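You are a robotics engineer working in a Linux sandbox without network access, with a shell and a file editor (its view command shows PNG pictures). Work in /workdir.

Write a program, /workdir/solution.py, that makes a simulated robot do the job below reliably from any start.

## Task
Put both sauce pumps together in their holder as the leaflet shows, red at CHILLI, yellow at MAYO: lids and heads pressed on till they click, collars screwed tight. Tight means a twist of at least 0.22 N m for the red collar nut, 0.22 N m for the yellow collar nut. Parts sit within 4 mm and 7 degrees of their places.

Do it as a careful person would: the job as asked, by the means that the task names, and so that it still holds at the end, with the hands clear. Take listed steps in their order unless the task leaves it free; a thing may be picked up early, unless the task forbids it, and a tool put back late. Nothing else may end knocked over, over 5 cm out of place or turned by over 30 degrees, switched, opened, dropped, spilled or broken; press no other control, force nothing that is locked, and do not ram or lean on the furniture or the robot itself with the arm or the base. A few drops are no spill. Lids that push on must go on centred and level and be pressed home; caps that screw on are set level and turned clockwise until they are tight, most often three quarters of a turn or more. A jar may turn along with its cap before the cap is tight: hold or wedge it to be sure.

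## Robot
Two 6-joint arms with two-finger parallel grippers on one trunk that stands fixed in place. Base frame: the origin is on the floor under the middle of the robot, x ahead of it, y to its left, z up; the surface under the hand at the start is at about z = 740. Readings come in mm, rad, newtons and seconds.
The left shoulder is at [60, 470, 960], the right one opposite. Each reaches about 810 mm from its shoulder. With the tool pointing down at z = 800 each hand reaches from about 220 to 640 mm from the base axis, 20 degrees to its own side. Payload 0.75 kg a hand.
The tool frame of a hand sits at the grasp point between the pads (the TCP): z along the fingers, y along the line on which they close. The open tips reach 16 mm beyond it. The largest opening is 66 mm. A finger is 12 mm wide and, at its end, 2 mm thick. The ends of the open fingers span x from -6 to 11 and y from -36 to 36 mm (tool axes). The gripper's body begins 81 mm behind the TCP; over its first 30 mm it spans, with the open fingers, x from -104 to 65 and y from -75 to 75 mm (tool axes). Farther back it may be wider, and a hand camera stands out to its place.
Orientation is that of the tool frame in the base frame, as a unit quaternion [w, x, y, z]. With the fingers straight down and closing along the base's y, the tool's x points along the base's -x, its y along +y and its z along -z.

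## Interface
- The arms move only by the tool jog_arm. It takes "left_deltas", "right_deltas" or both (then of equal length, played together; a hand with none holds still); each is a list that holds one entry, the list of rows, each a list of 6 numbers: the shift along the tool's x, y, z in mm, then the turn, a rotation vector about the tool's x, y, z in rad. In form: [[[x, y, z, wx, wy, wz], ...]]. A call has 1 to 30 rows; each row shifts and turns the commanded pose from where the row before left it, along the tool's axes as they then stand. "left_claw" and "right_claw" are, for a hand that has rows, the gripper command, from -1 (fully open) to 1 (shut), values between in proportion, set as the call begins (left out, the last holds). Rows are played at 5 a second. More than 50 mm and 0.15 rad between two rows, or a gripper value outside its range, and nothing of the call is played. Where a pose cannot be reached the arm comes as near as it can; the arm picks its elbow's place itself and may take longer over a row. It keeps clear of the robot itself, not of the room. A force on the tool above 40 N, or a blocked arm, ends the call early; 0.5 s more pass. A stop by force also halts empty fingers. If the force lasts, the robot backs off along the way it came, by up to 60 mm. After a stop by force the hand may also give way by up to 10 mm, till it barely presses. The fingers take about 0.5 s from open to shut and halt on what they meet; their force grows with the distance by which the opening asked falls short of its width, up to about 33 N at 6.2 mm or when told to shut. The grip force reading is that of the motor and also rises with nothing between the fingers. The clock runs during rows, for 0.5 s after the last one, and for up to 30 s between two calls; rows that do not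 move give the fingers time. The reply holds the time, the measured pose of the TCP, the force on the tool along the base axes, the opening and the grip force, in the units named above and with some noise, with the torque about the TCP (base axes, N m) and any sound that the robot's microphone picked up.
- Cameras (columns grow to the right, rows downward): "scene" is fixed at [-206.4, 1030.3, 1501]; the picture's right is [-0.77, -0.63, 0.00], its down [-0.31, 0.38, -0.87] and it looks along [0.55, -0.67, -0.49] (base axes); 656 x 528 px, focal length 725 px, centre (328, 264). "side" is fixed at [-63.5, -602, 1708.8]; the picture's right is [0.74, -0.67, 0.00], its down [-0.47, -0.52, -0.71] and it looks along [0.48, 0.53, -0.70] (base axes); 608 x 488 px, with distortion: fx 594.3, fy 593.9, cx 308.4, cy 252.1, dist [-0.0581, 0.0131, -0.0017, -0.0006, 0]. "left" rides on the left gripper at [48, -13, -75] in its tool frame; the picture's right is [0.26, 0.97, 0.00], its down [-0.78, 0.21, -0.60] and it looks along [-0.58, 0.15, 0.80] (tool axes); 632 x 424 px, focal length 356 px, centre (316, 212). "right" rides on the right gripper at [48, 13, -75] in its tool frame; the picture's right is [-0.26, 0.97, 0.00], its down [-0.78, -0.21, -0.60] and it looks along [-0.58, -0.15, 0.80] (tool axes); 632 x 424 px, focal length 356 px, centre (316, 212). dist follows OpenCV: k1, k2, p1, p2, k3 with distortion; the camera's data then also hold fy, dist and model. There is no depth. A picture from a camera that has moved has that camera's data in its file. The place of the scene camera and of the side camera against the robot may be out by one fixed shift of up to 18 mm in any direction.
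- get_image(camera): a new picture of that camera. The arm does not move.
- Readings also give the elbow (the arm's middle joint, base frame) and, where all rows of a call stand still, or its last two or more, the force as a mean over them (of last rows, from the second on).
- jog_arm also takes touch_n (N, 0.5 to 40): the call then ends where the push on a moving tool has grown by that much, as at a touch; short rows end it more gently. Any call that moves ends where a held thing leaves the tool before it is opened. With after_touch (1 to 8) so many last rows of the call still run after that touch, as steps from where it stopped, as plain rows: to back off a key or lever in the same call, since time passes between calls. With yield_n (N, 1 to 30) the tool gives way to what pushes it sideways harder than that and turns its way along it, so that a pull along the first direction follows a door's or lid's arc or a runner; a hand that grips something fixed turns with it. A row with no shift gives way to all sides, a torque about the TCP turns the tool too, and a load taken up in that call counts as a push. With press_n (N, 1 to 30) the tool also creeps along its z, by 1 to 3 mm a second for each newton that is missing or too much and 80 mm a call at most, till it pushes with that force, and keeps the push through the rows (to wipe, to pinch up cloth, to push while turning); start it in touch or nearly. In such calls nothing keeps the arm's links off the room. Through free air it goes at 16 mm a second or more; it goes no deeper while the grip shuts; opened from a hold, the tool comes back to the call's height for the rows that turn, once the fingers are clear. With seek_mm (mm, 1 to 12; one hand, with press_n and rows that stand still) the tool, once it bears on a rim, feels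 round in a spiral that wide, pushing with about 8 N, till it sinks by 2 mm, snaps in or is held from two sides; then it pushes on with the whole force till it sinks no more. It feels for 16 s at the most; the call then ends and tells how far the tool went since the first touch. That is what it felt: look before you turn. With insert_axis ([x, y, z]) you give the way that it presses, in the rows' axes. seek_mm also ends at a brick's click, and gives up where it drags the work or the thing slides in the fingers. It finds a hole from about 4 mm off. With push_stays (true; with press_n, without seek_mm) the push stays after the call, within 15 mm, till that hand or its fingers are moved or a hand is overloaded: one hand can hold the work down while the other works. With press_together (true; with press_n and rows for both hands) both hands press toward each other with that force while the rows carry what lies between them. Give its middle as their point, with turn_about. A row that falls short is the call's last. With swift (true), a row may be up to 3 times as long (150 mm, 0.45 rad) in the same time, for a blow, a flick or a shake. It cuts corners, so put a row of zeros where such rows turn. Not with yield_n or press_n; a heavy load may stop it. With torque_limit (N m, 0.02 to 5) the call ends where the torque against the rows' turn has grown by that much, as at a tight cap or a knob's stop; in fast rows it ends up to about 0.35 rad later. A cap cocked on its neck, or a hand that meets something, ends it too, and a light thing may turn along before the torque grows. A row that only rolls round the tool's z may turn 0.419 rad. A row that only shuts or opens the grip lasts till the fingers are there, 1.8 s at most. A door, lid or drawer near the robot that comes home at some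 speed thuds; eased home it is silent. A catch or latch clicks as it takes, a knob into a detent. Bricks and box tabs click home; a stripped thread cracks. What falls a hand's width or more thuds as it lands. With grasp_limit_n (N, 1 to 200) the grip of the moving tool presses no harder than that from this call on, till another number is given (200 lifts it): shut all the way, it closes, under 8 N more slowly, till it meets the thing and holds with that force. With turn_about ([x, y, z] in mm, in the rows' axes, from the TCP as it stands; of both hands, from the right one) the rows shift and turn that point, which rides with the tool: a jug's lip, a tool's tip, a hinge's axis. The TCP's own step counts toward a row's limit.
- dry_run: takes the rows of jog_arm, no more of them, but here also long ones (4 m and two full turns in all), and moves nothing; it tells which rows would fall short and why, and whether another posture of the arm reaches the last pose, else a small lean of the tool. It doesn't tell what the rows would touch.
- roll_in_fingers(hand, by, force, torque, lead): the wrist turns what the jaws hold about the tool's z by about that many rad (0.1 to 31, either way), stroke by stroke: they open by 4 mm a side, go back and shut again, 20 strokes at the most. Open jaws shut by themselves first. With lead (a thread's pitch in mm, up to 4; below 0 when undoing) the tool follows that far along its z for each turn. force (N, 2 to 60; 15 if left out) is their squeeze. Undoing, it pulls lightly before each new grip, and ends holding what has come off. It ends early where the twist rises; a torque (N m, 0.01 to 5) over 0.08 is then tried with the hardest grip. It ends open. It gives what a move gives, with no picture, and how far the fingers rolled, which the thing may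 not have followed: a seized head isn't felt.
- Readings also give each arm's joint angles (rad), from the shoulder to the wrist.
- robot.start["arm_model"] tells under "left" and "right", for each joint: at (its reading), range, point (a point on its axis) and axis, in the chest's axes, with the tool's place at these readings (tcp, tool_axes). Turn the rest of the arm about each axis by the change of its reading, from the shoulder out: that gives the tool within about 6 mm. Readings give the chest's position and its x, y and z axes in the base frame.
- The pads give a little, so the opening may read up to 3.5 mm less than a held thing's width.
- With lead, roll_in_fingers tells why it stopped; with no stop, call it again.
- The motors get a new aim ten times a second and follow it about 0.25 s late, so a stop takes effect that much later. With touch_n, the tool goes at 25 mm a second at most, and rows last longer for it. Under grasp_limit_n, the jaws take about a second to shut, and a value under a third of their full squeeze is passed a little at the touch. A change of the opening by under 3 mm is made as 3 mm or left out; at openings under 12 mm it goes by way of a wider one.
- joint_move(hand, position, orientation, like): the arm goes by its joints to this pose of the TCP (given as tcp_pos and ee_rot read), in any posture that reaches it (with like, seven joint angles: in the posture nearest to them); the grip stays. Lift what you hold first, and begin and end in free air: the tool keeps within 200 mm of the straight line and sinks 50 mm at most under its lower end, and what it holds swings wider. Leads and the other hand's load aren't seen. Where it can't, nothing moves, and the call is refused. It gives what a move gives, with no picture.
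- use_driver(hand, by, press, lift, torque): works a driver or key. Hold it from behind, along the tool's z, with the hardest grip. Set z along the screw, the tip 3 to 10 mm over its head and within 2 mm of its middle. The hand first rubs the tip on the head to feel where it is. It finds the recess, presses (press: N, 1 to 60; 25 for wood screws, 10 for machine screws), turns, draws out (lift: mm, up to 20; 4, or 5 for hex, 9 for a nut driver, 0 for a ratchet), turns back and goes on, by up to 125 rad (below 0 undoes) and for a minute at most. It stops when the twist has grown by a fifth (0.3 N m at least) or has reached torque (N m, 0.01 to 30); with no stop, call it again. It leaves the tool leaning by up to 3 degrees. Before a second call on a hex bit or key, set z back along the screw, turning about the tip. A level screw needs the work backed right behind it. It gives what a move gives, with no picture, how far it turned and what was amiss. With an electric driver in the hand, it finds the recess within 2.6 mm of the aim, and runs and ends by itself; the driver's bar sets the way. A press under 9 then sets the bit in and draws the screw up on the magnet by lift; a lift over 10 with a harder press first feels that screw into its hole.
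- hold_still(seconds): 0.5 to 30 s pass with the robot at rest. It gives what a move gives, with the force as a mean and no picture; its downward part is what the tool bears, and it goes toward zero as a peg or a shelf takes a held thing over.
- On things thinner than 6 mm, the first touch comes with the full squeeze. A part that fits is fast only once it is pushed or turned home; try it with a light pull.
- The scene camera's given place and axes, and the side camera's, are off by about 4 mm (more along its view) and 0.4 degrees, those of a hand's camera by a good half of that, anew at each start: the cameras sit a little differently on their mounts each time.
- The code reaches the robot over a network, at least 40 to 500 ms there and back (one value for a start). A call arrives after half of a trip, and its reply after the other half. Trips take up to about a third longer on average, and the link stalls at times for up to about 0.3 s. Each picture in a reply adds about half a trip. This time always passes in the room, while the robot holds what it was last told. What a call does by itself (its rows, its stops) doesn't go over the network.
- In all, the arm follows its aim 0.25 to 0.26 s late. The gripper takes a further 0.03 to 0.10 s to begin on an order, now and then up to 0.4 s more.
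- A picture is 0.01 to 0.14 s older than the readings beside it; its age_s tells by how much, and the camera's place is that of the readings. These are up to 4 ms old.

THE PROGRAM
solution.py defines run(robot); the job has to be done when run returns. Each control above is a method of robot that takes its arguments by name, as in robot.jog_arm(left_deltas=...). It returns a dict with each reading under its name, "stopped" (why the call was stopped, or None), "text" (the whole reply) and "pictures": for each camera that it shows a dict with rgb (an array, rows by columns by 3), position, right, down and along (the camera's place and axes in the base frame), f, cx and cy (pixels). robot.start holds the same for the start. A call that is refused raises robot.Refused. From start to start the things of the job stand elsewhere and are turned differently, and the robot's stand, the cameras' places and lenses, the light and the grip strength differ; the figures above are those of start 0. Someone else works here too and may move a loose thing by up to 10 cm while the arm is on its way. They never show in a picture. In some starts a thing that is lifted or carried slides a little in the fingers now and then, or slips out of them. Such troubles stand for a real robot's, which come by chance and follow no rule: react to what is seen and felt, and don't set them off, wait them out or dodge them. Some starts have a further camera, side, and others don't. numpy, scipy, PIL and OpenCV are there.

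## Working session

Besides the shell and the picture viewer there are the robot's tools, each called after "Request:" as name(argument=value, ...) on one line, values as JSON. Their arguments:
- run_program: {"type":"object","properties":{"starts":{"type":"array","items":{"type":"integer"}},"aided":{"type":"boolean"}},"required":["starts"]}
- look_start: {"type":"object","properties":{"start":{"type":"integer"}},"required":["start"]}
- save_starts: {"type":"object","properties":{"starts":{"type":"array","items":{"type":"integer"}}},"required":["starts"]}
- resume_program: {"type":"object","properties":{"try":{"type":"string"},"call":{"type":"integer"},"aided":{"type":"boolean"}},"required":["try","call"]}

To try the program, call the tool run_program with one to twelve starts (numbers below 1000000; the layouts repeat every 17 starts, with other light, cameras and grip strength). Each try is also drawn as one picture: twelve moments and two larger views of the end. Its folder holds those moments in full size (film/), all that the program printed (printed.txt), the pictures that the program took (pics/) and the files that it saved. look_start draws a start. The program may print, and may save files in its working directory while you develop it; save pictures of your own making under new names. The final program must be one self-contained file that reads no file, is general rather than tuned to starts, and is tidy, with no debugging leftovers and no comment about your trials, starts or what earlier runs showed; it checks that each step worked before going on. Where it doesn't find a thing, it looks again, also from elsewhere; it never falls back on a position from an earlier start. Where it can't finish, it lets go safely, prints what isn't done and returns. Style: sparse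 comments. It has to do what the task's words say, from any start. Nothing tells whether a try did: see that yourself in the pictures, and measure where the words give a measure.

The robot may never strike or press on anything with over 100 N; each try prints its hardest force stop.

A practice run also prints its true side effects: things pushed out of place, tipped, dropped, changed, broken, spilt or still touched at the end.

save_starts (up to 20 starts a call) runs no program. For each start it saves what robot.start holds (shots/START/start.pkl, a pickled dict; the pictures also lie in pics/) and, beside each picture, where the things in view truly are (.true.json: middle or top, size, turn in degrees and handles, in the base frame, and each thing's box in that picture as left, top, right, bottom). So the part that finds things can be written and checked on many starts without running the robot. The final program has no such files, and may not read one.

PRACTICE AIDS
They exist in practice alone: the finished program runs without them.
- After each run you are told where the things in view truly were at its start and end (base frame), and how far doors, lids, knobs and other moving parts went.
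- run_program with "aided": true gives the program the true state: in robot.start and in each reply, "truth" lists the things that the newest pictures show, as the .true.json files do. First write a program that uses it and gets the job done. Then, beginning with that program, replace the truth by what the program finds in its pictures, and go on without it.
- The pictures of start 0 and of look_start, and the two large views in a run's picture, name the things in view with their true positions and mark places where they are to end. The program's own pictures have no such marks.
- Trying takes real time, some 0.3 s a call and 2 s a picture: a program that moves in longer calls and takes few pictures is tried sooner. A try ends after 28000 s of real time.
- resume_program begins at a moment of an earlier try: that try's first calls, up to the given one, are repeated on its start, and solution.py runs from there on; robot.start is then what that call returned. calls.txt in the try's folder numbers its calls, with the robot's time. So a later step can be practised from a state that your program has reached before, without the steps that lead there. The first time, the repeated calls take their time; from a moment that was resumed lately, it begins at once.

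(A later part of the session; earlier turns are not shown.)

```bash
cd /workdir && cat src/f_find.py src/g_plan.py
```

```text
# ---------------------------------------------------------------- finding things

WOOD = np.array([0.2, 0.35])
PROBES = 100
COLOURED = ("jar", "lid", "nut", "head", "plunger")
STOCK = ([("tray", "blue"), ("tray", "blue"), ("leaflet", "grey"), ("holder", "grey")],
         [*itertools.product(COLOURED, WELLS)], [*itertools.product(("barrel", "spring", "ball"), ("grey", "grey"))])
# Large things are known by their footprint, at the heights where all views from above show their colour.
FOOTPRINT_HEIGHTS = {"leaflet": (2, 4), "holder": (53, 55), "jar": (66, 86)}
LYING_TILTS = {"barrel": (86, 78, 98), "spring": (90,), "plunger": (94,)}


def balance_colours(arm, views):
    table = grid(np.arange(260, 400, 10), np.arange(-450, 450, 10), [TABLE])
    shades = np.log(np.concatenate([sample(v.rgb, v.project(table))[v.shows(table)] for v in views if v.arm is arm]) + 6.0)
    shades = shades[shades[:, 0] <= max(np.log(245), np.quantile(shades[:, 0], 0.1))]
    arm.cast = np.median(shades[:, :2] - shades[:, 1:], 0) - WOOD


def table_spots(pitch):
    xs = np.arange(230, 820, pitch)
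    return grid(xs, np.arange(-640, 640, pitch), [TABLE]).reshape(len(xs), -1, 3)


def floor_height(P, things):
    height = np.full(P.shape[:-1], TABLE)
    for tray in (t for t in things if t.kind == "tray"):
        height[(np.abs(unapply(tray.T, P)[..., :2]) < tray.shape.high[:2]).all(-1)] = TABLE + TRAY_FLOOR
    return height


@functools.cache
def probes(kind):
    """Points in the coloured part of a thing, and points just outside it."""
    shape = SHAPES[kind]
    margin = min(3 + 0.15 * shape.reach, 14)
    low, high = shape.low - 2 * margin, shape.high + 2 * margin
    low[2], high[2] = FOOTPRINT_HEIGHTS.get(kind, (low[2], high[2]))
    P = np.random.default_rng(0).uniform(low, high, (20000, 3))
    distance = shape.distance(P * [1, 1, 0] + 2 * Z if kind in FOOTPRINT_HEIGHTS else P)
    if kind == "jar":
        distance = norm(P[:, :2]) - 15
    return P[distance < 0][:PROBES], P[np.abs(distance - 1.1 * margin) < 0.9 * margin][:PROBES]


def rests(kind):
    """The ways a thing may rest on a floor: each a height of its middle, its turns and how loosely it keeps to them."""
    shape = SHAPES[kind]
    turns = {"leaflet": range(-12, 13, 2), "holder": range(0, 180, 6), "head": range(0, 360, 15)}
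    if kind != "barrel":
        yield shape.middle[2] - min(shape.low[2], 0), yaws(turns.get(kind, [0])), STANDING
    if kind == "ball":
        yield shape.high[2] + 8, yaws([0]), STANDING + 3 * np.r_[Z, 0 * Z]
    for tilt in LYING_TILTS.get(kind, ()):
        yield 0.9 * shape.high[0], yaws(range(0, 360, 15)) @ rot(tilt * DEG * Y), LOOSE


def best_views(views, thing, count=7):
    worth = {v: v.shows(apply(thing.place, thing.shape.hull)).mean() / norm(v.eye - thing.middle) for v in views}
    return sorted((v for v in views if worth[v] > 0), key=worth.get, reverse=True)[:count]


def resting_spread(thing):
    if thing.kind == "ball":
        return STANDING + 2 * np.r_[Z, 0 * Z]
    return STANDING if abs(thing.axis[2]) > 0.97 else LOOSE * [0.6, 0.6, 0.2, 0.3, 0.3, 0.6]


def match(thing, spread, views, others, about=None):
    """Fits a roughly placed thing; returns how well it is borne out, from 0 to 1."""
    for scale in (1, 0.5):
        align([thing], scale * thing.freedoms(np.minimum(spread, [99] * 3 + [14 / thing.shape.reach] * 3), about), views, others)
    share, points = fit({thing: spread}, views, others, (5, 3, 2), slack=(0.7, 0.1 * DEG))[thing]
    reset(views)
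    return share * points / (points + 15)


def room(thing, P):
    return thing.shape.distance(unapply(thing.place, P))


def push_out(thing, trays):
    """Moves a thing's estimate out of the table, and a ball's out of the trays too."""
    for tray in trays * 3 if thing.kind == "ball" else ():
        gap = room(tray, thing.middle)
        thing.T = shifted(thing.T, max(thing.shape.high[2] - gap, 0) * unit(room(tray, thing.middle + 0.5 * np.eye(3)) - gap))
    thing.T = shifted(thing.T, max(TABLE - thing.foot, 0) * Z)


def gleams(kind, barrel, view):
    """Whether a view down a barrel shows the glint of a ball, or the bright ring of a spring's top coil."""
    height, radii = (77, np.arange(0, 4.6, 0.5)) if kind == "ball" else (113, np.arange(8.5, 10.6, 0.5))
    plane = barrel.at(height) + grid(*[np.arange(-15, 15.1, 0.5)] * 2, [0]).reshape(61, 61, 3)
    shade = np.log(sample(blurred(view.rgb.mean(2), 0.7), view.project(plane)) + 25)
    thin = cv2.morphologyEx(shade, cv2.MORPH_TOPHAT, cv2.getStructuringElement(cv2.MORPH_ELLIPSE, (7, 7)))
    spokes = sample(thin, 30 + 2 * np.multiply.outer(radii, heading(np.arange(0, 360, 10) * DEG)[:, :2])).max(0)
    return np.quantile(spokes, 0.95 if kind == "ball" else 0.5) > 0.17


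class Search:
    """Looks for one more thing in the pixels that the known things leave unexplained."""

    def __init__(self, views, known, kind, colour):
        self.views, self.known, self.kind, self.colour = views, known, kind, colour
        cues = {"ball": ["glitter"], "spring": ["glitter"], "leaflet": ["grey", *WELLS]}.get(kind, [colour])
        self.evidence = [cv2.merge([np.max([v.tints[cue] for cue in cues], 0) * free, free]) for v in views for free in [v.uncovered(known)]]

    def filled(self, P):
        """How far the views agree that the colour is at each point; a jar shows it on the wall before its axis."""
        cells = np.rint(P.reshape(-1, 3) / 2)
        _, first, back = np.unique(cells @ [1, 1e4, 1e8], return_index=True, return_inverse=True)
        cells, votes = 2 * cells[first], np.zeros((len(first), 2))
        for view, evidence in zip(self.views, self.evidence):
            shown = cells + 40 * unit((view.eye - cells) * [1, 1, 0]) if self.kind == "jar" else cells
            weight = (350 / np.maximum(norm(cells - view.eye), 300)) ** 2
            votes += sample(evidence, view.project(shown), cv2.INTER_NEAREST) * weight[:, None]
        return ((votes[:, 0] / 255 + 0.1) / (votes[:, 1] + 0.4))[back].reshape(P.shape[:-1]) ** 2

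    def scores(self, centres, turns, count):
        inside, outside = probes(self.kind)
        P = (np.r_[inside[:count], outside[:count]] - inside.mean(0)) @ np.swapaxes(turns, -1, -2)
        filled = self.filled(centres[..., None, :] + P)
        return filled[..., :count].mean(-1) - 0.95 * filled[..., count:].mean(-1)

    def tray_guesses(self):
        spots = table_spots(4)
        blue = (self.filled(spots + TRAY_RIM * Z) > 0.06) & (floor_height(spots, self.known) == TABLE)
        patches = ndimage.label(ndimage.binary_opening(ndimage.binary_closing(blue, iterations=3), iterations=2))[0]
        if patches.any():
            patch = spots[patches == np.bincount(patches[patches > 0]).argmax()]
            R = rot(wrap(4 * cv2.minAreaRect(patch[:, :2].astype(np.float32))[2] * DEG) / 4 * Z)
            low, high = np.quantile(patch @ R, [0.005, 0.995], 0)
            for aside in (0, -10, 10):
                yield 1, pose(R @ [low[0] + SHAPES["tray"].high[0], (low[1] + high[1]) / 2 + aside, TABLE], R), STANDING

    def guesses(self):
        shape, inside, found = SHAPES[self.kind], probes(self.kind)[0], []
        core = inside.mean(0)
        spots = table_spots(8 if shape.reach > 65 else 4).reshape(-1, 3)
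        spots[:, 2] = floor_height(spots, self.known)
        for height, turns, spread in rests(self.kind):
            centres = spots + (height + (turns[0] @ (core - shape.middle))[2]) * Z
            likely = self.filled(centres[:, None] + (inside[:5] - core if self.kind in ("lid", "nut") else 0)).mean(1)
            centres = centres[np.argsort(-likely)[:np.clip((likely > 0.2).sum(), 1, max(400, 6 * int(shape.reach)))]]
            rough = self.scores(centres[:, None], turns, 14)
            i, j = np.unravel_index(np.argsort(-rough, None)[:400], rough.shape)
            found += zip(self.scores(centres[i], turns[j], PROBES), centres[i], turns[j], itertools.repeat(spread))
        tried, marks = [], shape.hull if self.kind == "head" else shape.hull * Z
        for score, centre, R, spread in sorted(found, key=lambda f: -f[0]):
            T = pose(centre - R @ core, R)
            if all(norm(apply(T, marks) - other).max() > 12 for other in tried):
                tried.append(apply(T, marks))
                yield score, T, spread

    def best(self):
        """The guess that its colour and edges bear out best, if any."""
        found = [(0.05, None)]
        guesses = self.tray_guesses() if self.kind == "tray" else itertools.islice(self.guesses(), 10)
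        if self.kind == "barrel":
            guesses = [(0.7, t.T @ pose(SOCKET), STANDING) for t in self.known if t.kind == "tray"] + list(guesses)
        for score, T, spread in guesses:
            if 0.72 * score > max(f[0] for f in found):
                thing = Thing(self.kind, self.colour, T)
                share = match(thing, spread, best_views(self.views, thing), self.known)
                free = all(room(other, apply(thing.T, probes(self.kind)[0])).mean() > 2 for other in self.known)
                if free and share > (0.15 if self.kind in HIDDEN else 0.26):
                    found.append((score * share, thing))
                    thing.note, thing.marks = found, (score, share)
        return max(found, key=lambda f: f[0])[1]


def label_evidence(T, views, others):
    """How well the two labels show where they would be with the holder at this pose."""
    seen = [[0.25]]
    for colour, x in WELLS.items():
        P = apply(T, grid(x + np.arange(-24, 25, 8), [-60], [22, 28, 34]))
        for view in views:
            if unit(unapply(T, view.eye) + 60 * Y)[1] < -0.15:
                seen.append(sample(view.tints[colour], view.project(P))[view.unhidden(P, others)] / 255)
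    return np.concatenate(seen).mean()


def recognise(arms, views, known):
    """Adds the things that are not yet known, the large ones first; where none is known, calibrates the arms too."""
    things, belief = [], None
    if not known:
        belief = arms, calibrate(arms, views) / 3
        for arm in {v.arm for v in views}:
            balance_colours(arm, views)
    for group in STOCK:
        missing = collections.Counter(group) - collections.Counter((t.kind, t.colour) for t in known)
        for kind, colour in missing.elements():
            things += filter(None, [Search(views, known + things, kind, colour).best()])
        spreads = {t: STANDING if t.axis[2] > 0.99 and t.kind != "head" else LOOSE / 3 for t in things}
        fit(spreads, views, known, (8, 6, 4, 3, 2), slack=(0.25, 0.05 * DEG), belief=belief)
        reset(views)
    for holder in (t for t in things if t.kind == "holder"):
        others = [t for t in things if t is not holder]
        holder.T = max(holder.T, holder.T @ pose(R=rot(np.pi * Z)), key=lambda T: label_evidence(T, views, others))
    return known + things


# ---------------------------------------------------------------- planning grips, routes and viewpoints

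# Where each part may be gripped: the height on it, its width there, and how far along the tool's z the pads meet it.
GRIPS = {"jar": [(100, 3.1, 4)], "lid": [(23, 37.7, 10)], "ball": [(0, 12.2, 13)], "nut": [(14, 49.3, 10)],
         "barrel": [(125, 37.4, 11), (100, 28.4, 11), (75, 28.4, 11)], "spring": [(38, 20.1, 12.5), (24, 20.1, 12.5)],
         "plunger": [(66, 10.5, 14), (52, 10.5, 14), (35, 10.5, 14)], "head": [(14, 32.3, 10)]}
JAR_WALL = 40.3
Grip = collections.namedtuple("Grip", "T width opening cost")
Stroke = collections.namedtuple("Stroke", "cost arm grip T angle")
Touch = collections.namedtuple("Touch", "cost arm T width")


def cheapest(plans):
    best = min(plans, key=lambda plan: plan.cost)
    if not np.isfinite(best.cost):
        raise Trouble("no hand has room for the next step")
    return best


def hand_spheres():
    """Spheres that fill the shut hand: x, y, z, radius, and the way each moves as the jaws open."""
    spheres = []
    for z, side in itertools.product((16, 12, 7, 1, -6, -15, -26, -38, -52, -66), (-1, 1)):
        x0, x1, y0, y1 = (np.interp(-z, -FINGER[:, 0], column) for column in FINGER.T[1:])
        r = (y1 - y0) / 2
        spheres.append(grid(np.linspace(x0 + r, x1 - r, 3), [side * (y0 + r)], [z], [r], [side]))
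    for box in HAND_BODY:
        r = (box.high - box.low).min() / 2
        axes = [np.linspace(a + r, b - r, int(np.ceil((b - a - 2 * r) / (1.5 * r))) + 1) for a, b in zip(box.low, box.high)]
        spheres.append(grid(*axes, [1.3 * r], [0]))
    return np.concatenate(spheres)


SPHERES = hand_spheres()


def turns_about(point, rotations):
    return np.array([turned(pose(), R, point) for R in rotations])


SPINS = turns_about(0 * Z, yaws(range(0, 360, 10)))


@functools.cache
def symmetries(kind):
    """The turns in a part's own frame that leave it as it is."""
    tips = {"ball": range(-60, 61, 12), "spring": (0, 180)}.get(kind, [0])
    tips = turns_about(SHAPES[kind].middle * Z, [rot(tip * DEG * Y) for tip in tips])
    return SPINS[:1] if kind == "head" else (SPINS[:, None] @ tips).reshape(-1, 4, 4)


@functools.cache
def grips(kind):
    """All ways to hold a part, as poses of the tool in the part's frame."""
    leans = [0] if kind == "ball" else range(-136, 137, 8) if kind in LYING_TILTS else range(-72, 73, 8)
    walls = (-JAR_WALL, JAR_WALL) if kind == "jar" else [0]
    bearings = (45, 65, 90, 115, 135, 225, 245, 270, 295, 315) if kind == "head" else [0]
    found = []
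    for (height, width, pad), lean, wall, yaw, spare in itertools.product(GRIPS[kind], leans, walls, bearings, (22, 11)):
        R = hand_turn(yaw * DEG, lean * DEG, yaw * DEG)
        cost = 11 / spare + 0.2 * (lean < 0) + abs(wall) * (lean / 300) ** 2 + (GRIPS[kind][0][0] - height) / 40
        found.append((pose([0, wall, height] - R @ [PADS[0], 0, pad], R), width, min(width + spare, OPEN), cost))
    return Grip(*map(np.array, zip(*found)))


def way_out(poses):
    """Upward, as far as the fingers can slide that way past what lies between them."""
    return unit(Z - poses[..., 2:3, 1] * poses[..., :3, 1])


class Scene:
    def __init__(self, arms):
        self.arms, self.things = arms, []

    def all(self, kind):
        return [t for t in self.things if t.kind == kind]

    def home(self, arm):
        return pose((330, 480 * arm.side, 1040), hand_turn())

    def obstacles(self, arm, ignore=()):
        return [t for t in self.things if t.hand is not arm and t not in ignore] + [Thing("trunk", "grey", pose())]

    def limbs_at(self, arm, T, width):
        elbow, wrist, _ = arm.links(arm.inverse(T))
        return [Thing("hand" if width > 2 else "fist", "grey", T), Thing("forearm", "grey", pose(elbow, swing(Z, wrist - elbow)))]

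    def limbs(self, arm, claimed=True):
        """An arm as obstacles, with the places that its hand is about to go to."""
        return self.limbs_at(arm, arm.tool, arm.width) + [Thing("hand", "grey", T) for T in claimed * arm.claim]

    def gaps(self, P, radii, obstacles, horizon):
        """The free room round each sphere, up to the horizon."""
        wall = min([t.T[0, 3] + t.shape.high[0] - 10 for t in self.all("leaflet")], default=np.inf)
        radii = np.broadcast_to(radii, P.shape[:-1])
        gap = np.minimum(np.minimum(P[..., 2] - TABLE, wall - P[..., 0]) - radii, horizon)
        coordinates = np.moveaxis(P, -1, 0).astype(np.float32, order="C")
        low, high = coordinates - (radii + horizon), coordinates + (radii + horizon)
        for thing in obstacles:
            extra = 12 if thing.kind in ("hand", "forearm") else 0
            hull = apply(thing.place, thing.shape.hull)
            near = ((high > hull.min(0)[:, None, None] - extra) & (low < hull.max(0)[:, None, None] + extra)).all(0)
            if near.any():
                gap[near] = np.minimum(gap[near], room(thing, P[near]) - radii[near] - extra)
        return gap

    def hand_gaps(self, arm, poses, opening, obstacles, horizon, loaded=False):
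        local = SPHERES[:, :3] + np.multiply.outer(np.broadcast_to(opening, len(poses)) / 2, SPHERES[:, 4:] * Y)
        radii = SPHERES[:, 3]
        if loaded and arm.held:
            load = apply(arm.held.T, np.concatenate([apply(T, solid.skin) for solid, T in arm.held.shape.solids]))
            local = np.concatenate([local, np.broadcast_to(load, (len(poses), *load.shape))], 1)
            radii = np.r_[radii, np.zeros(len(load))]
        return self.gaps(local @ np.swapaxes(poses[:, :3, :3], 1, 2) + poses[:, None, :3, 3], radii, obstacles, horizon)

    def clearance(self, arm, T, opening):
        return self.hand_gaps(arm, T[None], opening, self.obstacles(arm), 25, True).min()

    def rate(self, arm, poses, opening, rise, obstacles):
        """The cost of coming down to each pose from a height, by joint limits, lean and room."""
        opening, up = np.broadcast_to(opening, poses.shape[:-2]), way_out(poses)
        cost = np.maximum(arm.strain(shifted(poses, -3 * up)), arm.strain(shifted(poses, np.array(rise)[..., None] * up)) / 2)
        lean = np.arccos(np.clip(-poses[..., 2, 2], -1, 1)) / (45 * DEG)
        cost += lean ** 2 + lean ** 4 / 4 + np.where(up[..., 2] > 0.8, 12 * (1 - up[..., 2]), np.inf)
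        for height in [h for h in (0, 15, 45, 90) if h <= np.max(rise)]:
            possible = np.isfinite(cost)
            gaps = self.hand_gaps(arm, shifted(poses, height * up)[possible], opening[possible], obstacles, 9)
            tight = np.where(gaps > -1, ((9 - gaps) / 6) ** 3 + 15 * (gaps < 0.5), np.inf)
            cost[possible] += (tight.max(1) + 0.1 * tight.sum(1)) / (2 if height else 1)
        return cost

    def rate_grips(self, arm, part, grip, T):
        """Tool poses and their costs, for each grip and each turn, with the part resting at this pose."""
        poses = T @ symmetries(part.kind) @ grip.T[..., None, :, :]
        obstacles = self.obstacles(arm, [part]) + [Thing(part.kind, part.colour, T)]
        return poses, self.rate(arm, poses, np.array(grip.opening)[..., None], 60, obstacles)

    def rate_fitting(self, arm, part, grip, pump):
        """The same for letting go of the part in the pump; a head is best set on with its spout already right."""
        seat = pump.seat(part.kind)
        turns = SPINS if part.kind != "ball" else symmetries("ball")
        poses = shifted(seat, UNFASTENED.get(part.kind, 0) * Z) @ turns @ grip.T[..., None, :, :]
        guide, lead, _ = ENTRIES[part.kind][0]
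        rise = pump.mouth(guide)[2] - lead - seat[2, 3] + HOVER
        if part.kind in DROPPED_IN:
            tips = finger_sections(0, 1)[:2].reshape(-1, 3)
            lowest = (poses[..., 2, :3] @ tips.T).min(-1) + poses[..., 2, 3]
            drop = pump.mouth(guide)[2] + 2.5 - lowest
            poses, rise = shifted(poses, drop[..., None] * Z), rise - drop
        cost = self.rate(arm, poses, np.array(grip.opening)[..., None], np.maximum(rise, 45), self.obstacles(arm, [part]))
        return poses, cost + (part.kind == "head") * 0.4 * np.sqrt(np.abs(1 - turns[:, 0, 0]))

    def spare_places(self, part, share=1):
        """Poses of the part on a free spot of the table between the arms: standing, or lying in various directions."""
        spots = grid([290, 320, 350], np.arange(-120, 121, 20), [TABLE + 20])
        free = np.min([room(t, spots) for t in self.things if t is not part], 0)
        spot = spots[(np.minimum(free, part.shape.reach + 60) - 0.2 * np.abs(spots[:, 1])).argmax()]
        turns = [] if part.kind == "barrel" else list(yaws(range(0, 360, 45 if part.kind == "head" else 360)))
        if part.kind == "barrel" or part.kind in LYING_TILTS and abs(part.axis[2]) < 0.5:
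            turns += list(yaws(range(0, 360, 30)) @ rot(LYING_TILTS[part.kind][0] * DEG * Y))
        turns = [rot((1 - share) * rotvec(swing(R[:, 2], part.axis))) @ R for R in turns]
        return [pose(np.r_[(spot - R @ part.shape.middle)[:2], TABLE - (part.shape.hull @ R[2]).min()], R) for R in turns]

    def plan_transfer(self, part, pump, set_downs):
        """The arm and grip to take the part with, and where to set it down first if that is easier than one move."""
        grip = grips(part.kind)
        taking = np.array([self.rate_grips(arm, part, grip, part.T)[1].min(1) for arm in self.arms]) + grip.cost
        fitting = np.array([self.rate_fitting(arm, part, grip, pump)[1].min(1) for arm in self.arms])
        plans = [(taking + fitting, None)]
        if part.kind != "ball" and plans[0][0].min() > taking.min() + fitting.min() + 2:
            for place in self.spare_places(part):
                there = np.array([self.rate_grips(arm, part, grip, place)[1].min(1) for arm in self.arms])
                plans.append((taking + there / 3 + (there + grip.cost + fitting).min() + 0.5 + 3 * set_downs, place))
        cost, place = min(plans, key=lambda plan: plan[0].min())
        if not np.isfinite(cost.min()):
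            raise Trouble(f"no grip brings the {part} to its place")
        arm, best = np.unravel_index(cost.argmin(), cost.shape)
        return self.arms[arm], Grip(*(column[best] for column in grip)), place

    def plan_stroke(self, arm, part, angle, beside=()):
        """How the arm best turns a seated part about its axis, by as much of the angle as one stroke can do."""
        grip, steps = grips(part.kind), np.arange(min(int(abs(angle) / (10 * DEG)), 17) + 2)
        poses = turned(part.T, swing(part.axis, Z), part.at(14)) @ SPINS @ grip.T[:, None]
        cost = self.rate(arm, poses, grip.opening[:, None], 50, [*self.obstacles(arm, [part]), *beside]) + 3 * grip.cost[:, None]
        arcs = (np.arange(len(symmetries(part.kind)))[:, None] + steps * (1 if angle > 0 else -1)) % len(SPINS)
        cost = np.maximum.accumulate(cost[:, arcs], -1)[..., 1:] + 9 / steps[1:]
        best, start, length = np.unravel_index(cost.argmin(), cost.shape)
        angle = np.sign(angle) * min(abs(angle), (length + 1) * 10 * DEG)
        return Stroke(cost.min(), arm, Grip(*(column[best] for column in grip)), poses[best, start], angle)

    def plan_touches(self, arm, centre, radius, width, leans):
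        """The best few poses for setting the fingertips down on a circle, pointing to its middle."""
        poses = []
        for toward, lean, flip in grid(np.arange(0, 360, 15), leans, (0, 180)) * DEG:
            R = hand_turn(toward + flip, lean, toward)
            tip = [FINGER[0, 2] * (1 - np.sign(R[2, 0].round(2))) / 2, 0, FINGER[0, 0]]
            poses.append(pose(centre - radius * heading(toward) - R @ tip, R))
        costs = self.rate(arm, shifted(np.array(poses), 6 * Z), width, 30, self.obstacles(arm))
        return [Touch(costs[k], arm, poses[k], width) for k in np.argsort(costs)[:4]]

    def plan_brace(self, nut, lid, angle):
        """Where one hand bears on the lid so that the other has room to turn the nut."""
        touches = [touch for arm in self.arms for touch in self.plan_touches(arm, lid.at(12), 37, 0, (40, 48, 56, 64))]
        return cheapest([t._replace(cost=t.cost + self.plan_stroke(t.arm.other, nut, angle, self.limbs_at(t.arm, t.T, 0)).cost)
                         for t in touches])

    def route(self, arm, goal, opening):
        """Stops on a free way to the goal, from a few raised and drawn-in copies of both ends."""
        ends = np.array([arm.tool, goal])
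        detours = np.array([shifted(T, up * Z - back * unit((T[:3, 3] - arm.shoulder) * [1, 1, 0]))
                            for T in ends for up, back in grid([0, 50, 120, 200], [0, 70, 150])[1:]] + [self.home(arm)])
        stops = np.concatenate([ends, detours[np.isfinite(arm.strain(detours))]])
        obstacles = self.obstacles(arm) + self.limbs(arm.other)
        free = self.hand_gaps(arm, stops, opening, obstacles, 25, True).min(1)
        least = min(6, free[:2].min() - 1.5)
        stops = stops[free > least]
        q = arm.inverse(stops) * [500, 450, 350, 150, 200, 80]
        lengths, checked = norm(q[:, None] - q) + 60, set()
        while True:
            total, previous = dijkstra(lengths, indices=1, return_predecessors=True)
            if not np.isfinite(total[0]):
                raise Trouble(f"the {arm.name} arm finds no free way")
            way = [0]
            while way[-1] != 1:
                way.append(previous[way[-1]])
            legs = set(itertools.pairwise(way)) - checked
            if not legs:
                return stops[way[1:]]
            for i, j in legs:
                free = self.hand_gaps(arm, arm.sweep(stops[i], stops[j]), opening, obstacles, 25, True).min(1)
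                lengths[j, i] += ((25 - free) ** 2).sum() if free.min() > least else np.inf
            checked |= legs

    def viewpoints(self, arm, point, distance, elevation, views=(), ignore=()):
        """Tool poses that show a point in the gap between the fingers, best first, from other sides than the given views."""
        mount = arm.mount[:3, 3]
        sight = unit(24 * Z - mount)
        around, down, roll, far = grid(np.arange(0, 360, 15) * DEG, np.minimum(elevation + np.array([0, 12, 26]) * DEG, 90 * DEG),
                                       np.arange(0, 360, 30) * DEG, distance * np.array([1, 1.25, 1.6])).T
        R = Rotation.from_euler("ZYZ", np.c_[around, np.pi / 2 + down, roll]).as_matrix() @ swing(sight, Z)
        poses, along = np.tile(pose(), (len(R), 1, 1)), R @ sight
        poses[:, :3, :3], poses[:, :3, 3] = R, point - far[:, None] * along - R @ mount
        cost = arm.strain(poses) + 2 * far / distance + down / (30 * DEG) + 0.15 * norm(arm.inverse(poses) - arm.q)
        for view in views:
            cost += 3 / (0.2 + norm(np.cross(along, unit(point - view.eye)))) + 1 / (0.3 + norm(rotvec(R @ view.tool[:3, :3].T)))
        best = np.argsort(cost)[:min(400, np.isfinite(cost).sum())]
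        free = self.hand_gaps(arm, poses[best], OPEN, self.obstacles(arm) + self.limbs(arm.other), 40).min(1)
        steps = np.linspace(0.2, 0.8, 12)
        line = point - (far[:, None] * along)[best, None] * steps[:, None]
        hidden = -self.gaps(line, 20 * (1 - steps), self.obstacles(arm, ignore) + self.limbs(arm.other, False), 0).min(1)
        cost = cost[best] + np.where(free > 20, (40 - free) / 20, np.inf) + hidden / 8
        return poses[best[np.argsort(cost)[:np.isfinite(cost).sum()]]]
```

```bash
cd /workdir && cat src/b_parts.py src/d_view.py
```

```text
# ---------------------------------------------------------------- the things of the job

TRAY_FLOOR, TRAY_RIM, COIL = 8.0, 16.0, 5.3
WELLS, WELL_FLOOR, HOLDER_TOP = {"red": -58.0, "yellow": 58.0}, 8.0, 55.0
WELL = Lathe([(0, WELL_FLOOR), (43.5, WELL_FLOOR), (43.5, HOLDER_TOP), (0, HOLDER_TOP)], [(43.5, HOLDER_TOP)])
SHAPES = {
    "holder": Bored(Box((-118, -60, 0), (118, 60, HOLDER_TOP)), *[(WELL, pose(x * X)) for x in WELLS.values()]),
    "tray": Shape(
        Box((-155, -115, 0), (155, 115, TRAY_FLOOR)),
        Box((-156, -116, 0), (-153, 116, TRAY_RIM)), Box((153, -116, 0), (156, 116, TRAY_RIM)),
        Box((-156, -116, 0), (156, -113, TRAY_RIM)), Box((-156, 113, 0), (156, 116, TRAY_RIM)),
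        (tube(6.5, 11, 8, 48), pose(70 * Y)), tube(11.5, 16, 8, 13),
        (tube(0, 6.5, 8, 20), pose(-70 * Y)), (tube(4.5, 9, 8, 18), pose((-100, 8, 0)))),
    "leaflet": Shape(Box((0, -210, 0), (222, 210, 4)), (Box((0, -210, 0), (3, 210, 297)), pose(4 * Z, rot(30 * DEG * Y)))),
    "jar": Shape(Lathe([(0, 0), (42, 0), (42, 110), (38.5, 110), (38.5, 4), (0, 4)],
                       [(42, 0), (42, 59.4), (42, 99), (42, 110), (38.5, 110)])),
    "lid": Shape(Lathe([(16, 0), (37.5, 0), (37.5, 8), (44, 8), (44, 12), (20, 12), (20, 28), (16, 28)])),
    "barrel": Shape(Lathe([(0, 0), (6, 0), (6, 50), (15, 60), (15, 121), (19.5, 121), (19.5, 129), (12, 129), (12, 62), (0, 62)],
                          [(6, 0), (19.5, 121), (19.5, 129), (12, 129)])),
    "ball": Shape(Sphere(7)),
    "spring": Shape(tube(0, 10.8, 1.2, 46.8)),
    "plunger": Shape(Lathe([(0, 0.6), (10.8, 0.6), (10.9, 13.9), (6, 13.9), (6, 74), (4.7, 76), (0, 76)],
                           [(10.8, 0.6), (10.9, 13.9), (4.7, 76)])),
    "nut": Shape(Lathe([(21, 0), (26, 0), (26, 23), (7, 23), (7, 18), (21, 18)])),
    "head": Shape(Lathe([(6, 0), (16, 0), (16, 22), (18, 22), (18, 26), (17, 27), (0, 27), (0, 14), (6, 14)],
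                        [(6, 0), (16, 0), (18, 22), (17.4, 26.7)]),
                  (tube(0, 4.5, 16, 47), pose((0, 0, 17), rot(90 * DEG * X))),
                  (tube(0, 4.5, 0, 10), pose((0, -47, 17), rot(135 * DEG * X)))),
}
SOCKET = np.array([0, 70, TRAY_FLOOR])
STANDING = np.array([10, 10, 0.3, 0.3 * DEG, 0.3 * DEG, 10 * DEG])
LOOSE = np.array([10, 10, 8, 10 * DEG, 10 * DEG, 10 * DEG])
SEATED = np.array([1.2, 1.2, 0.7, 0.7 * DEG, 0.7 * DEG, 0.7 * DEG])
JUST_SET = np.array([3, 3, 3, 2 * DEG, 2 * DEG, 8 * DEG])
WOBBLY = np.array([0.5, 0.5, 0.5, 5 * DEG, 5 * DEG, 0.7 * DEG])


class Thing:
    """T is its pose in the base frame, or in the tool frame while a hand holds it.

    setter is the arm that has set it on its pump, for as long as it is thought to be there.
    """

    def __init__(self, kind, colour, T):
        self.kind, self.colour, self.T = kind, colour, T
        self.shape = SHAPES[kind]
        self.hand = self.grip = self.setter = None
        self.sure, self.fast = kind != "ball", False

    def __str__(self):
        return f"{self.colour} {self.kind}" if self.colour in ("red", "yellow") else self.kind

    @property
    def place(self):
        return self.T if self.hand is None else self.hand.tool @ self.T

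    @property
    def middle(self):
        return apply(self.place, self.shape.middle)

    @property
    def foot(self):
        return apply(self.place, self.shape.hull)[:, 2].min()

    @property
    def axis(self):
        return self.place[:3, 2]

    @property
    def tilt(self):
        return angle_between(self.axis, Z)

    @property
    def hold(self):
        return self.grip._replace(T=inv(self.T))

    def at(self, height):
        return apply(self.place, height * Z)

    def freedoms(self, spread, about=None):
        """Pose changes by the spread along each axis and round each axis through a point, the middle if none is given."""
        lever = self.T[:3, 3] - (apply(self.T, self.shape.middle) if about is None else about)
        changes = np.diag(spread).astype(float)
        changes[3:, :3] = np.cross(changes[3:, 3:], lever)
        return changes[np.abs(spread) > [0.5] * 3 + [DEG] * 3]


# The parts in the leaflet's order, with the height of each one's foot (the ball's middle) above the floor of its well.
SEATS = {"jar": 0, "lid": 103, "barrel": 10, "ball": 81, "spring": 76, "plunger": 124, "nut": 121.5, "head": 187.5}
UNFASTENED = {"nut": 9, "head": 5}
DROPPED_IN, HIDDEN = ("barrel", "ball", "spring"), ("ball", "spring")
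# The narrow places on a part's way down: whose top it has to pass, with which height of its own, and how far off it may be.
ENTRIES = {"jar": [("holder", 0, 1.1)], "lid": [("jar", 0, 0.8)], "barrel": [("lid", 0, 4), ("lid", 55, 1.2)],
           "ball": [("barrel", 0, 1.2)], "spring": [("barrel", 0, 0.8)], "plunger": [("barrel", 0, 0.8)],
           "nut": [("plunger", 0, 4), ("plunger", 17.5, 0.8), ("barrel", 0, 0.8)], "head": [("plunger", 0, 0.8)]}
HOVER = 20


class Pump:
    def __init__(self, colour, holder):
        self.colour, self.holder, self.parts = colour, holder, {}

    def in_sight(self):
        return [self.holder] + [t for t in self.parts.values() if t.kind not in HIDDEN][-4:]

    def mouth(self, kind):
        if kind == "holder":
            return apply(self.holder.T, [WELLS[self.colour], 0, HOLDER_TOP])
        return self.parts[kind].at(SHAPES[kind].high[2])

    def seat(self, kind):
        """Where a part belongs; a head there points its spout to the side of the labels."""
        guide = ENTRIES[kind][-1][0]
        return pose(np.r_[self.mouth(guide)[:2], TABLE + WELL_FLOOR + SEATS[kind]], rot(bearing(self.holder.T[:3, 0]) * Z))


# ---------------------------------------------------------------- pictures and pose fitting

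def ramp(x, low, high):
    return np.clip((x - low) / (high - low), 0, 1)


def sample(image, uv, how=cv2.INTER_LINEAR):
    count = uv.size // 2
    rows = np.resize(uv.astype(np.float32), (count // 128 + 1, 128, 2))
    return cv2.remap(image, rows, None, how).reshape(-1, *image.shape[2:])[:count].reshape(uv.shape[:-1] + image.shape[2:])


def across(uv, normals, reach, aside=0):
    """Places at half-pixel steps along each normal."""
    return (uv + aside * normals[:, ::-1] * [1, -1])[:, None] + np.arange(-reach, reach + 0.1, 0.5)[:, None] * normals[:, None]


def blurred(image, sigma):
    return cv2.GaussianBlur(image.astype(np.float32), (0, 0), sigma)


def camera_pose(picture):
    axes = np.array([picture["right"], picture["down"], picture["along"]]).T
    return pose(picture["position"], Rotation.from_matrix(axes).as_matrix())


class View:
    """A picture of a hand's camera."""

    def __init__(self, picture, arm):
        self.rgb, self.arm, self.q, self.other_q = np.asarray(picture["rgb"]), arm, arm.q, arm.other.q
        self.f, self.centre = picture["f"], np.array([picture["cx"], picture["cy"]]) - 0.5
        self.mount = inv(arm.forward(arm.q)) @ camera_pose(picture)
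        self.update(np.zeros(6))
        self.clear = np.zeros(self.rgb.shape[:2], np.uint8)
        self.clear[1:-1, 1:-1] = 1
        for hand, side in itertools.product((arm, arm.other), (-1, 1)):
            for pair in itertools.pairwise(apply(hand.tool, finger_sections(hand.width, side))):
                self.blank(self.clear, np.concatenate(pair))
        for box in HAND_BODY:
            self.blank(self.clear, apply(self.other_tool, box.hull))
        self.clear = cv2.erode(self.clear, np.ones((11, 11), np.uint8))

    def update(self, slack):
        self.slack = slack
        self.T = nudged(self.arm.true_camera(self.q, self.mount), slack)
        self.eye, self.other_tool = self.T[:3, 3], self.arm.other.true_tool(self.other_q)
        self.tool = self.T @ inv(nudged(self.mount, self.arm.errors[8:]))

    def project(self, P):
        local = unapply(self.T, P)
        return self.f * local[..., :2] / np.maximum(local[..., 2:], 1) + self.centre

    def blank(self, mask, P):
        uv = self.project(P[unapply(self.T, P)[:, 2] > 2])
        if len(uv):
            cv2.fillConvexPoly(mask, cv2.convexHull(np.clip(uv, -2e4, 2e4).astype(np.int32)), 0)

    def shows(self, P):
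        return sample(self.clear, self.project(P), cv2.INTER_NEAREST) > 0

    def frame_of(self, thing):
        return pose() if thing.hand is None else self.tool if thing.hand is self.arm else self.other_tool

    def unhidden(self, P, others):
        seen = self.shows(P)
        rays, far = unit(P - self.eye), norm(P - self.eye)
        for other in others:
            T = self.frame_of(other) @ other.T
            near = seen & (norm(np.cross(rays, apply(T, other.shape.middle) - self.eye)) < other.shape.reach)
            if near.any():
                seen[near] = other.shape.hit(unapply(T, self.eye), rays[near] @ T[:3, :3]) > far[near] - 2.5
        return seen

    def outline(self, thing, others=(), spacing=4):
        """The visible edge points of a thing, their pixels and their normals in the picture."""
        T = self.frame_of(thing) @ thing.T
        if thing.kind == "ball":
            T = pose(T[:3, 3])
        eye = unapply(T, self.eye)
        P, D = thing.shape.edges(eye, max(spacing * norm(eye - thing.shape.middle) / self.f, thing.shape.reach / 25))
        P, D = apply(T, P), D @ T[:3, :3].T
        seen = self.unhidden(P, [t for t in others if t is not thing]) if len(P) else []
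        uv = self.project(P[seen])
        P, normals = P[seen], unit(self.project(P[seen] + D[seen] * 0.1) - uv)[:, ::-1] * [-1, 1]
        if thing.kind == "spring":
            hull = self.project(apply(T, thing.shape.hull))
            normals *= np.sign((normals * (uv - hull.mean(0))).sum(1, keepdims=True))
            outer = (normals * uv).sum(1) > (normals @ hull.T).max(1) - 1
            return P[outer], uv[outer], normals[outer]
        return P, uv, normals

    def tints(self):
        """For each colour, how much each pixel has of it, from 0 to 255."""
        r, g, b = cv2.split(np.log(blurred(self.rgb, 0.7) + 6))
        warm, sandy = r - g - self.arm.cast[0], g - b - self.arm.cast[1]
        tints = {"red": ramp(warm - 0.8 * np.maximum(sandy, 0), 0.15, 0.4),
                 "yellow": ramp(sandy - 1.5 * np.abs(warm), 0.25, 0.5),
                 "blue": ramp(-warm - sandy, 0, 0.25) * ramp(warm, -0.5, -0.38),
                 "grey": ramp(warm + sandy, -0.2, -0.04) * ramp(warm + sandy + 0.0014 * np.exp(g), 0.71, 0.56)}
        tints["grey"] = cv2.morphologyEx(tints["grey"], cv2.MORPH_OPEN, np.ones((5, 5), np.uint8))
        dy, dx = np.gradient(np.log(blurred(self.rgb.mean(2), 1) + 25))
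        xx, xy, yy = (blurred(product, 2.2) for product in (dx * dx, dx * dy, dy * dy))
        tints["glitter"] = ramp(np.sqrt(np.abs((xx + yy) / 2 - np.hypot((xx - yy) / 2, xy))), 0.016, 0.036)
        tints["busy"] = ramp(np.hypot(dx, dy), 0.02, 0.075)
        return {colour: (255 * tint).astype(np.uint8) for colour, tint in tints.items()}

    def tones(self):
        r, g, b = cv2.split(np.sqrt(blurred(self.rgb, 0.7) / 255))
        return (1e4 * cv2.merge([(r + g + b) / 3, r - b, (r + b) / 2 - g])).astype(np.int16)

    def uncovered(self, things):
        """The pixels that none of these things accounts for; a tray's floor and rim count as background."""
        free = self.clear.copy()
        for thing in things:
            for solid, at in thing.shape.solids:
                T = self.frame_of(thing) @ thing.T @ at
                if not (thing.kind == "tray" and isinstance(solid, Box)):
                    self.blank(free, apply(T, solid.hull))
        return cv2.erode(free, np.ones((5, 5), np.uint8))

    def colour_slopes(self, thing, uv, normals, reach):
        """How fast the colour changes along each normal, and whether it does so across it."""
        probes = (across(uv, normals, reach + 0.5, aside) for aside in (-1.2, 1.2))
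        a, b = (np.dstack([sample(self.tones, at) / 1e4, sample(self.tints[thing.colour], at) / 2550]) for at in probes)
        slope = norm((a + b)[:, 2:] - (a + b)[:, :-2]) / 2
        return slope, slope > norm(a - b)[:, 1:-1] / 1.6

    def coil_slopes(self, thing, uv, normals, reach):
        """A spring ends where the picture becomes less busy."""
        coil = COIL * self.f / norm(self.eye - thing.middle)
        window = int(coil) + 1
        probes = (across(uv, normals, reach + window, aside * coil) for aside in np.linspace(-0.4, 0.4, 5))
        busy = np.mean([sample(self.tints["busy"], at) / 255 for at in probes], 0)
        slope = ndimage.convolve1d(busy, np.sign(np.arange(-2 * window, 2 * window + 1)) / (2 * window))[:, 2 * window:-2 * window]
        return 0.12 * np.maximum(slope, 0), slope > 0.1

    def edge_profiles(self, thing, uv, normals, reach):
        """Along each normal, at half-pixel steps: where an edge lies exactly, its contrast and its strength."""
        slope, valid = (self.coil_slopes if thing.kind == "spring" else self.colour_slopes)(thing, uv, normals, reach + 0.5)
        before, here, after = slope[:, :-2], slope[:, 1:-1], slope[:, 2:]
        peak = (here >= before) & (here > after) & valid[:, 1:-1]
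        peak &= sample(self.clear, across(uv, normals, reach), cv2.INTER_NEAREST) > 0
        fine = np.clip((after - before) / np.maximum(2 * (2 * here - after - before), 1e-9), -0.5, 0.5)
        return np.arange(-reach, reach + 0.1, 0.5) + 0.5 * fine, here, peak * here ** 2 / (here ** 2 + 0.02 ** 2)

    def edge_offsets(self, thing, uv, normals, reach):
        """Signed distance along each normal to the likeliest edge, and that edge's strength."""
        where, contrast, strength = self.edge_profiles(thing, uv, normals, reach)
        best = np.arange(len(uv)), (strength * np.sqrt(contrast) * np.exp(-2 * (where / reach) ** 2)).argmax(1)
        return where[best], strength[best]

    def edge_motion(self, thing, P, normals):
        """How edge points move along their normals with the thing's pose, the camera's, and a loaded hand's drift."""
        local, frame = unapply(self.T, P), self.frame_of(thing)
        push = np.c_[normals, -(normals * local[:, :2]).sum(1) / local[:, 2]] * self.f / local[:, 2:] @ self.T[:3, :3].T
        lever = np.cross(P - (frame @ thing.T)[:3, 3], push)
        return (np.c_[push @ frame[:3, :3], lever @ frame[:3, :3]],
                np.c_[push, np.cross(P - self.eye, push)] * -(thing.hand is not self.arm),
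                push * (bool(thing.hand) - bool(self.arm.held)))


def reset(views):
    for view in views:
        view.update(np.zeros(6))


def align(things, freedoms, views, others, reach=24):
    """Finds by trial the mix of the given pose changes that lays most of the outlines on edges."""
    rows = []
    for thing, view in itertools.product(things, views):
        P, uv, normals = view.outline(thing, others, 7)
        if len(P):
            strength = view.edge_profiles(thing, uv, normals, reach)[2].astype(np.float32)
            rows.append((view.edge_motion(thing, P, normals)[0] @ freedoms.T, strength))
    if not len(freedoms) or sum(len(J) for J, _ in rows) < 15:
        return
    (J, strength), random = joined(rows), np.random.default_rng(0)
    leverage = (J @ np.linalg.inv(J.T @ J + 10 * np.eye(len(freedoms))) * J).sum(1)
    best = np.zeros((2, 1, len(freedoms)))
    for scale, width in ((1, 9), (0.4, 5), (0.15, 3)):
        near = np.pad(cv2.blur(cv2.dilate(strength, np.ones((1, width))), (width, 1)), ((0, 0), (1, 1)), "mean")
        steps = np.r_[0 * best[0], random.uniform(-1, 1, (50 * len(freedoms) ** 2, len(freedoms)))]
        trials = best + np.multiply.outer([scale, 0.3 * scale], steps)
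        columns = np.clip(2 * (trials @ J.T + reach) + 1.5, 0, 4 * reach + 2).astype(int)
        scores = near[np.arange(len(J)), columns] @ leverage / leverage.sum() - 0.3 / np.sqrt(len(J)) * norm(trials)
        best = trials[[0, 1], scores.argmax(1), None]
    for thing in things:
        thing.T = nudged(thing.T, best[scores.max(1).argmax(), 0] @ freedoms)


def fit(spreads, views, others=(), reaches=(6, 4, 3, 2, 2), slack=(0.4, 0.08 * DEG), belief=None):
    """Moves things, each within its spread, so that their edges match the views.

    belief, a pair of arms and the information held on their errors, lets those errors be refined too.
    Returns for each thing the share of its edge points that were found, and their number.
    """
    things = list(spreads)
    arms, information = belief or ((), np.zeros((0, 0)))
    first = [t.T for t in things]
    known = np.concatenate([[]] + [a.errors for a in arms])
    spread = np.concatenate([spreads[t] for t in things] + [np.repeat(slack, 3) / (10 if v.arm.held else 1) for v in views] + [[1.5] * 3])
    loaded = {t.hand for t in things if t.hand}
    size = len(spread) + len(known)
    prior = np.diag(np.r_[1 / spread ** 2, 0 * known])
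    prior[len(spread):, len(spread):] = information
    scene = things + [t for t in others if t not in spreads]
    for reach in reaches:
        H = prior.copy()
        g = -prior @ np.concatenate([offset(t.T, T) for t, T in zip(things, first)] + [v.slack for v in views]
                                    + [sum((a.drift for a in loaded), 0 * Z), np.concatenate([[]] + [a.errors for a in arms]) - known])
        found, total = np.zeros(len(things)), np.zeros(len(things))
        for j, view in enumerate(views):
            columns, chain = 6 * (len(things) + j) + np.arange(6), np.eye(6)
            if arms:
                T = view.arm.true_camera(view.q, view.mount)
                moved = [offset(view.arm.true_camera(view.q, view.mount, view.arm.errors + 1e-4 * d), T) for d in np.eye(14)]
                columns = np.r_[columns, len(spread) + 14 * arms.index(view.arm) + np.arange(14)]
                chain = np.c_[chain, np.array(moved).T / 1e-4]
            for i, thing in enumerate(things):
                P, uv, normals = view.outline(thing, scene)
                if len(P) < 6:
                    continue
                miss, strength = view.edge_offsets(thing, uv, normals, reach)
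                by_thing, by_camera, by_drift = view.edge_motion(thing, P, normals)
                J = np.c_[by_thing, by_camera @ chain, by_drift * bool(loaded)]
                weight = strength / (1 + (miss / (0.4 * reach)) ** 2) ** 2 / (0.6 * reach) ** 2
                at = np.r_[6 * i + np.arange(6), columns, len(spread) - 3 + np.arange(3)]
                H[np.ix_(at, at)] += J.T * weight @ J
                g[at] += J.T * weight @ miss
                found[i] += (np.sqrt(strength) * (np.abs(miss) < 1.3)).sum()
                total[i] += len(P)
        step = np.linalg.solve(H, g)
        moves = step[:len(spread) - 3].reshape(-1, 6)
        for arm in loaded:
            arm.drift = arm.drift + step[len(spread) - 3:len(spread)]
        for thing, move in zip(things, moves):
            thing.T = nudged(thing.T, move)
        for arm, change in zip(arms, step[len(spread):].reshape(-1, 14)):
            arm.errors = arm.errors + change
        for view, move in zip(views, moves[len(things):]):
            view.update(view.slack + move)
    return {t: (f / max(n, 1), n) for t, f, n in zip(things, found, total)}


def matched_features(views):
    sift, features, pairs = cv2.SIFT_create(1000, contrastThreshold=0.02), [], []
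    for view in views:
        mask = cv2.erode(view.clear, np.ones((17, 17), np.uint8))
        points, codes = sift.detectAndCompute(cv2.createCLAHE(2.5, (4, 3)).apply(cv2.cvtColor(view.rgb, cv2.COLOR_RGB2GRAY)), mask)
        if len(points) > 12:
            xy = (np.array([p.pt for p in points]) - 0.25 - view.centre) / view.f
            features.append((view, np.c_[xy, np.ones(len(xy))], np.sqrt(codes / codes.sum(1, keepdims=True))))
    for (a, rays_a, codes_a), (b, rays_b, codes_b) in itertools.combinations(features, 2):
        likeness = codes_a @ codes_b.T
        partner = likeness.argmax(1)
        second, best = (1 - np.partition(likeness, -2, axis=1)[:, -2:]).T
        plane = unit(np.cross(b.eye - a.eye, rays_a @ a.T[:3, :3].T))
        good = np.flatnonzero((best < 0.56 * second) & (likeness.argmax(0)[partner] == np.arange(len(partner)))
                              & (np.abs((plane * unit(rays_b[partner] @ b.T[:3, :3].T)).sum(1)) < 0.25))
        if len(good) >= 12:
            inliers = cv2.findEssentialMat(rays_a[good, :2], rays_b[partner[good], :2], np.eye(3), cv2.RANSAC, 0.99, 1 / a.f)[1]
            good = good[inliers.ravel() > 0] if inliers is not None else []
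        if len(good) >= 12:
            good = good[::len(good) // 40 + 1]
            pairs.append(([views.index(a)] * len(good), [views.index(b)] * len(good), rays_a[good], rays_b[partner[good]]))
    return pairs


def calibrate(arms, views):
    """Finds the arms' errors from features that several views share; returns the information gained."""
    pairs, spread = matched_features(views), np.tile(Kinematics.SPREAD, len(arms))
    if not pairs:
        return np.diag(1 / spread ** 2)
    i, j, rays_i, rays_j = joined(pairs)

    def misses(x):
        errors = dict(zip(arms, (x * spread).reshape(-1, 14)))
        T = np.array([v.arm.true_camera(v.q, v.mount, errors[v.arm]) for v in views])
        Ri, Rj, base = T[i, :3, :3], T[j, :3, :3], T[j, :3, 3] - T[i, :3, 3]
        u, v = np.einsum("nij,nj->ni", Ri, rays_i), np.einsum("nij,nj->ni", Rj, rays_j)
        line_j, line_i = np.einsum("nji,nj->ni", Rj, np.cross(base, u)), np.einsum("nji,nj->ni", Ri, np.cross(base, v))
        return (line_j * rays_j).sum(1) / norm(np.c_[line_i[:, :2], line_j[:, :2]]) * views[0].f

    x = np.zeros(len(spread))
    for scale in (30, 15, 8, 8, 4, 4, 2, 2, 1, 1, 0.6, 0.6, 0.6):
        miss = misses(x)
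        J = np.array([misses(x + 1e-3 * d) - miss for d in np.eye(len(x))]).T / 1e-3
        weight = 1 / (1 + (miss / scale) ** 2) / (2 * scale) ** 2
        H = J.T * weight @ J + np.eye(len(x))
        x -= np.linalg.solve(H, J.T * weight @ miss + x)
    for arm, errors in zip(arms, (x * spread).reshape(-1, 14)):
        arm.errors = errors
    reset(views)
    return H / np.outer(spread, spread)
```

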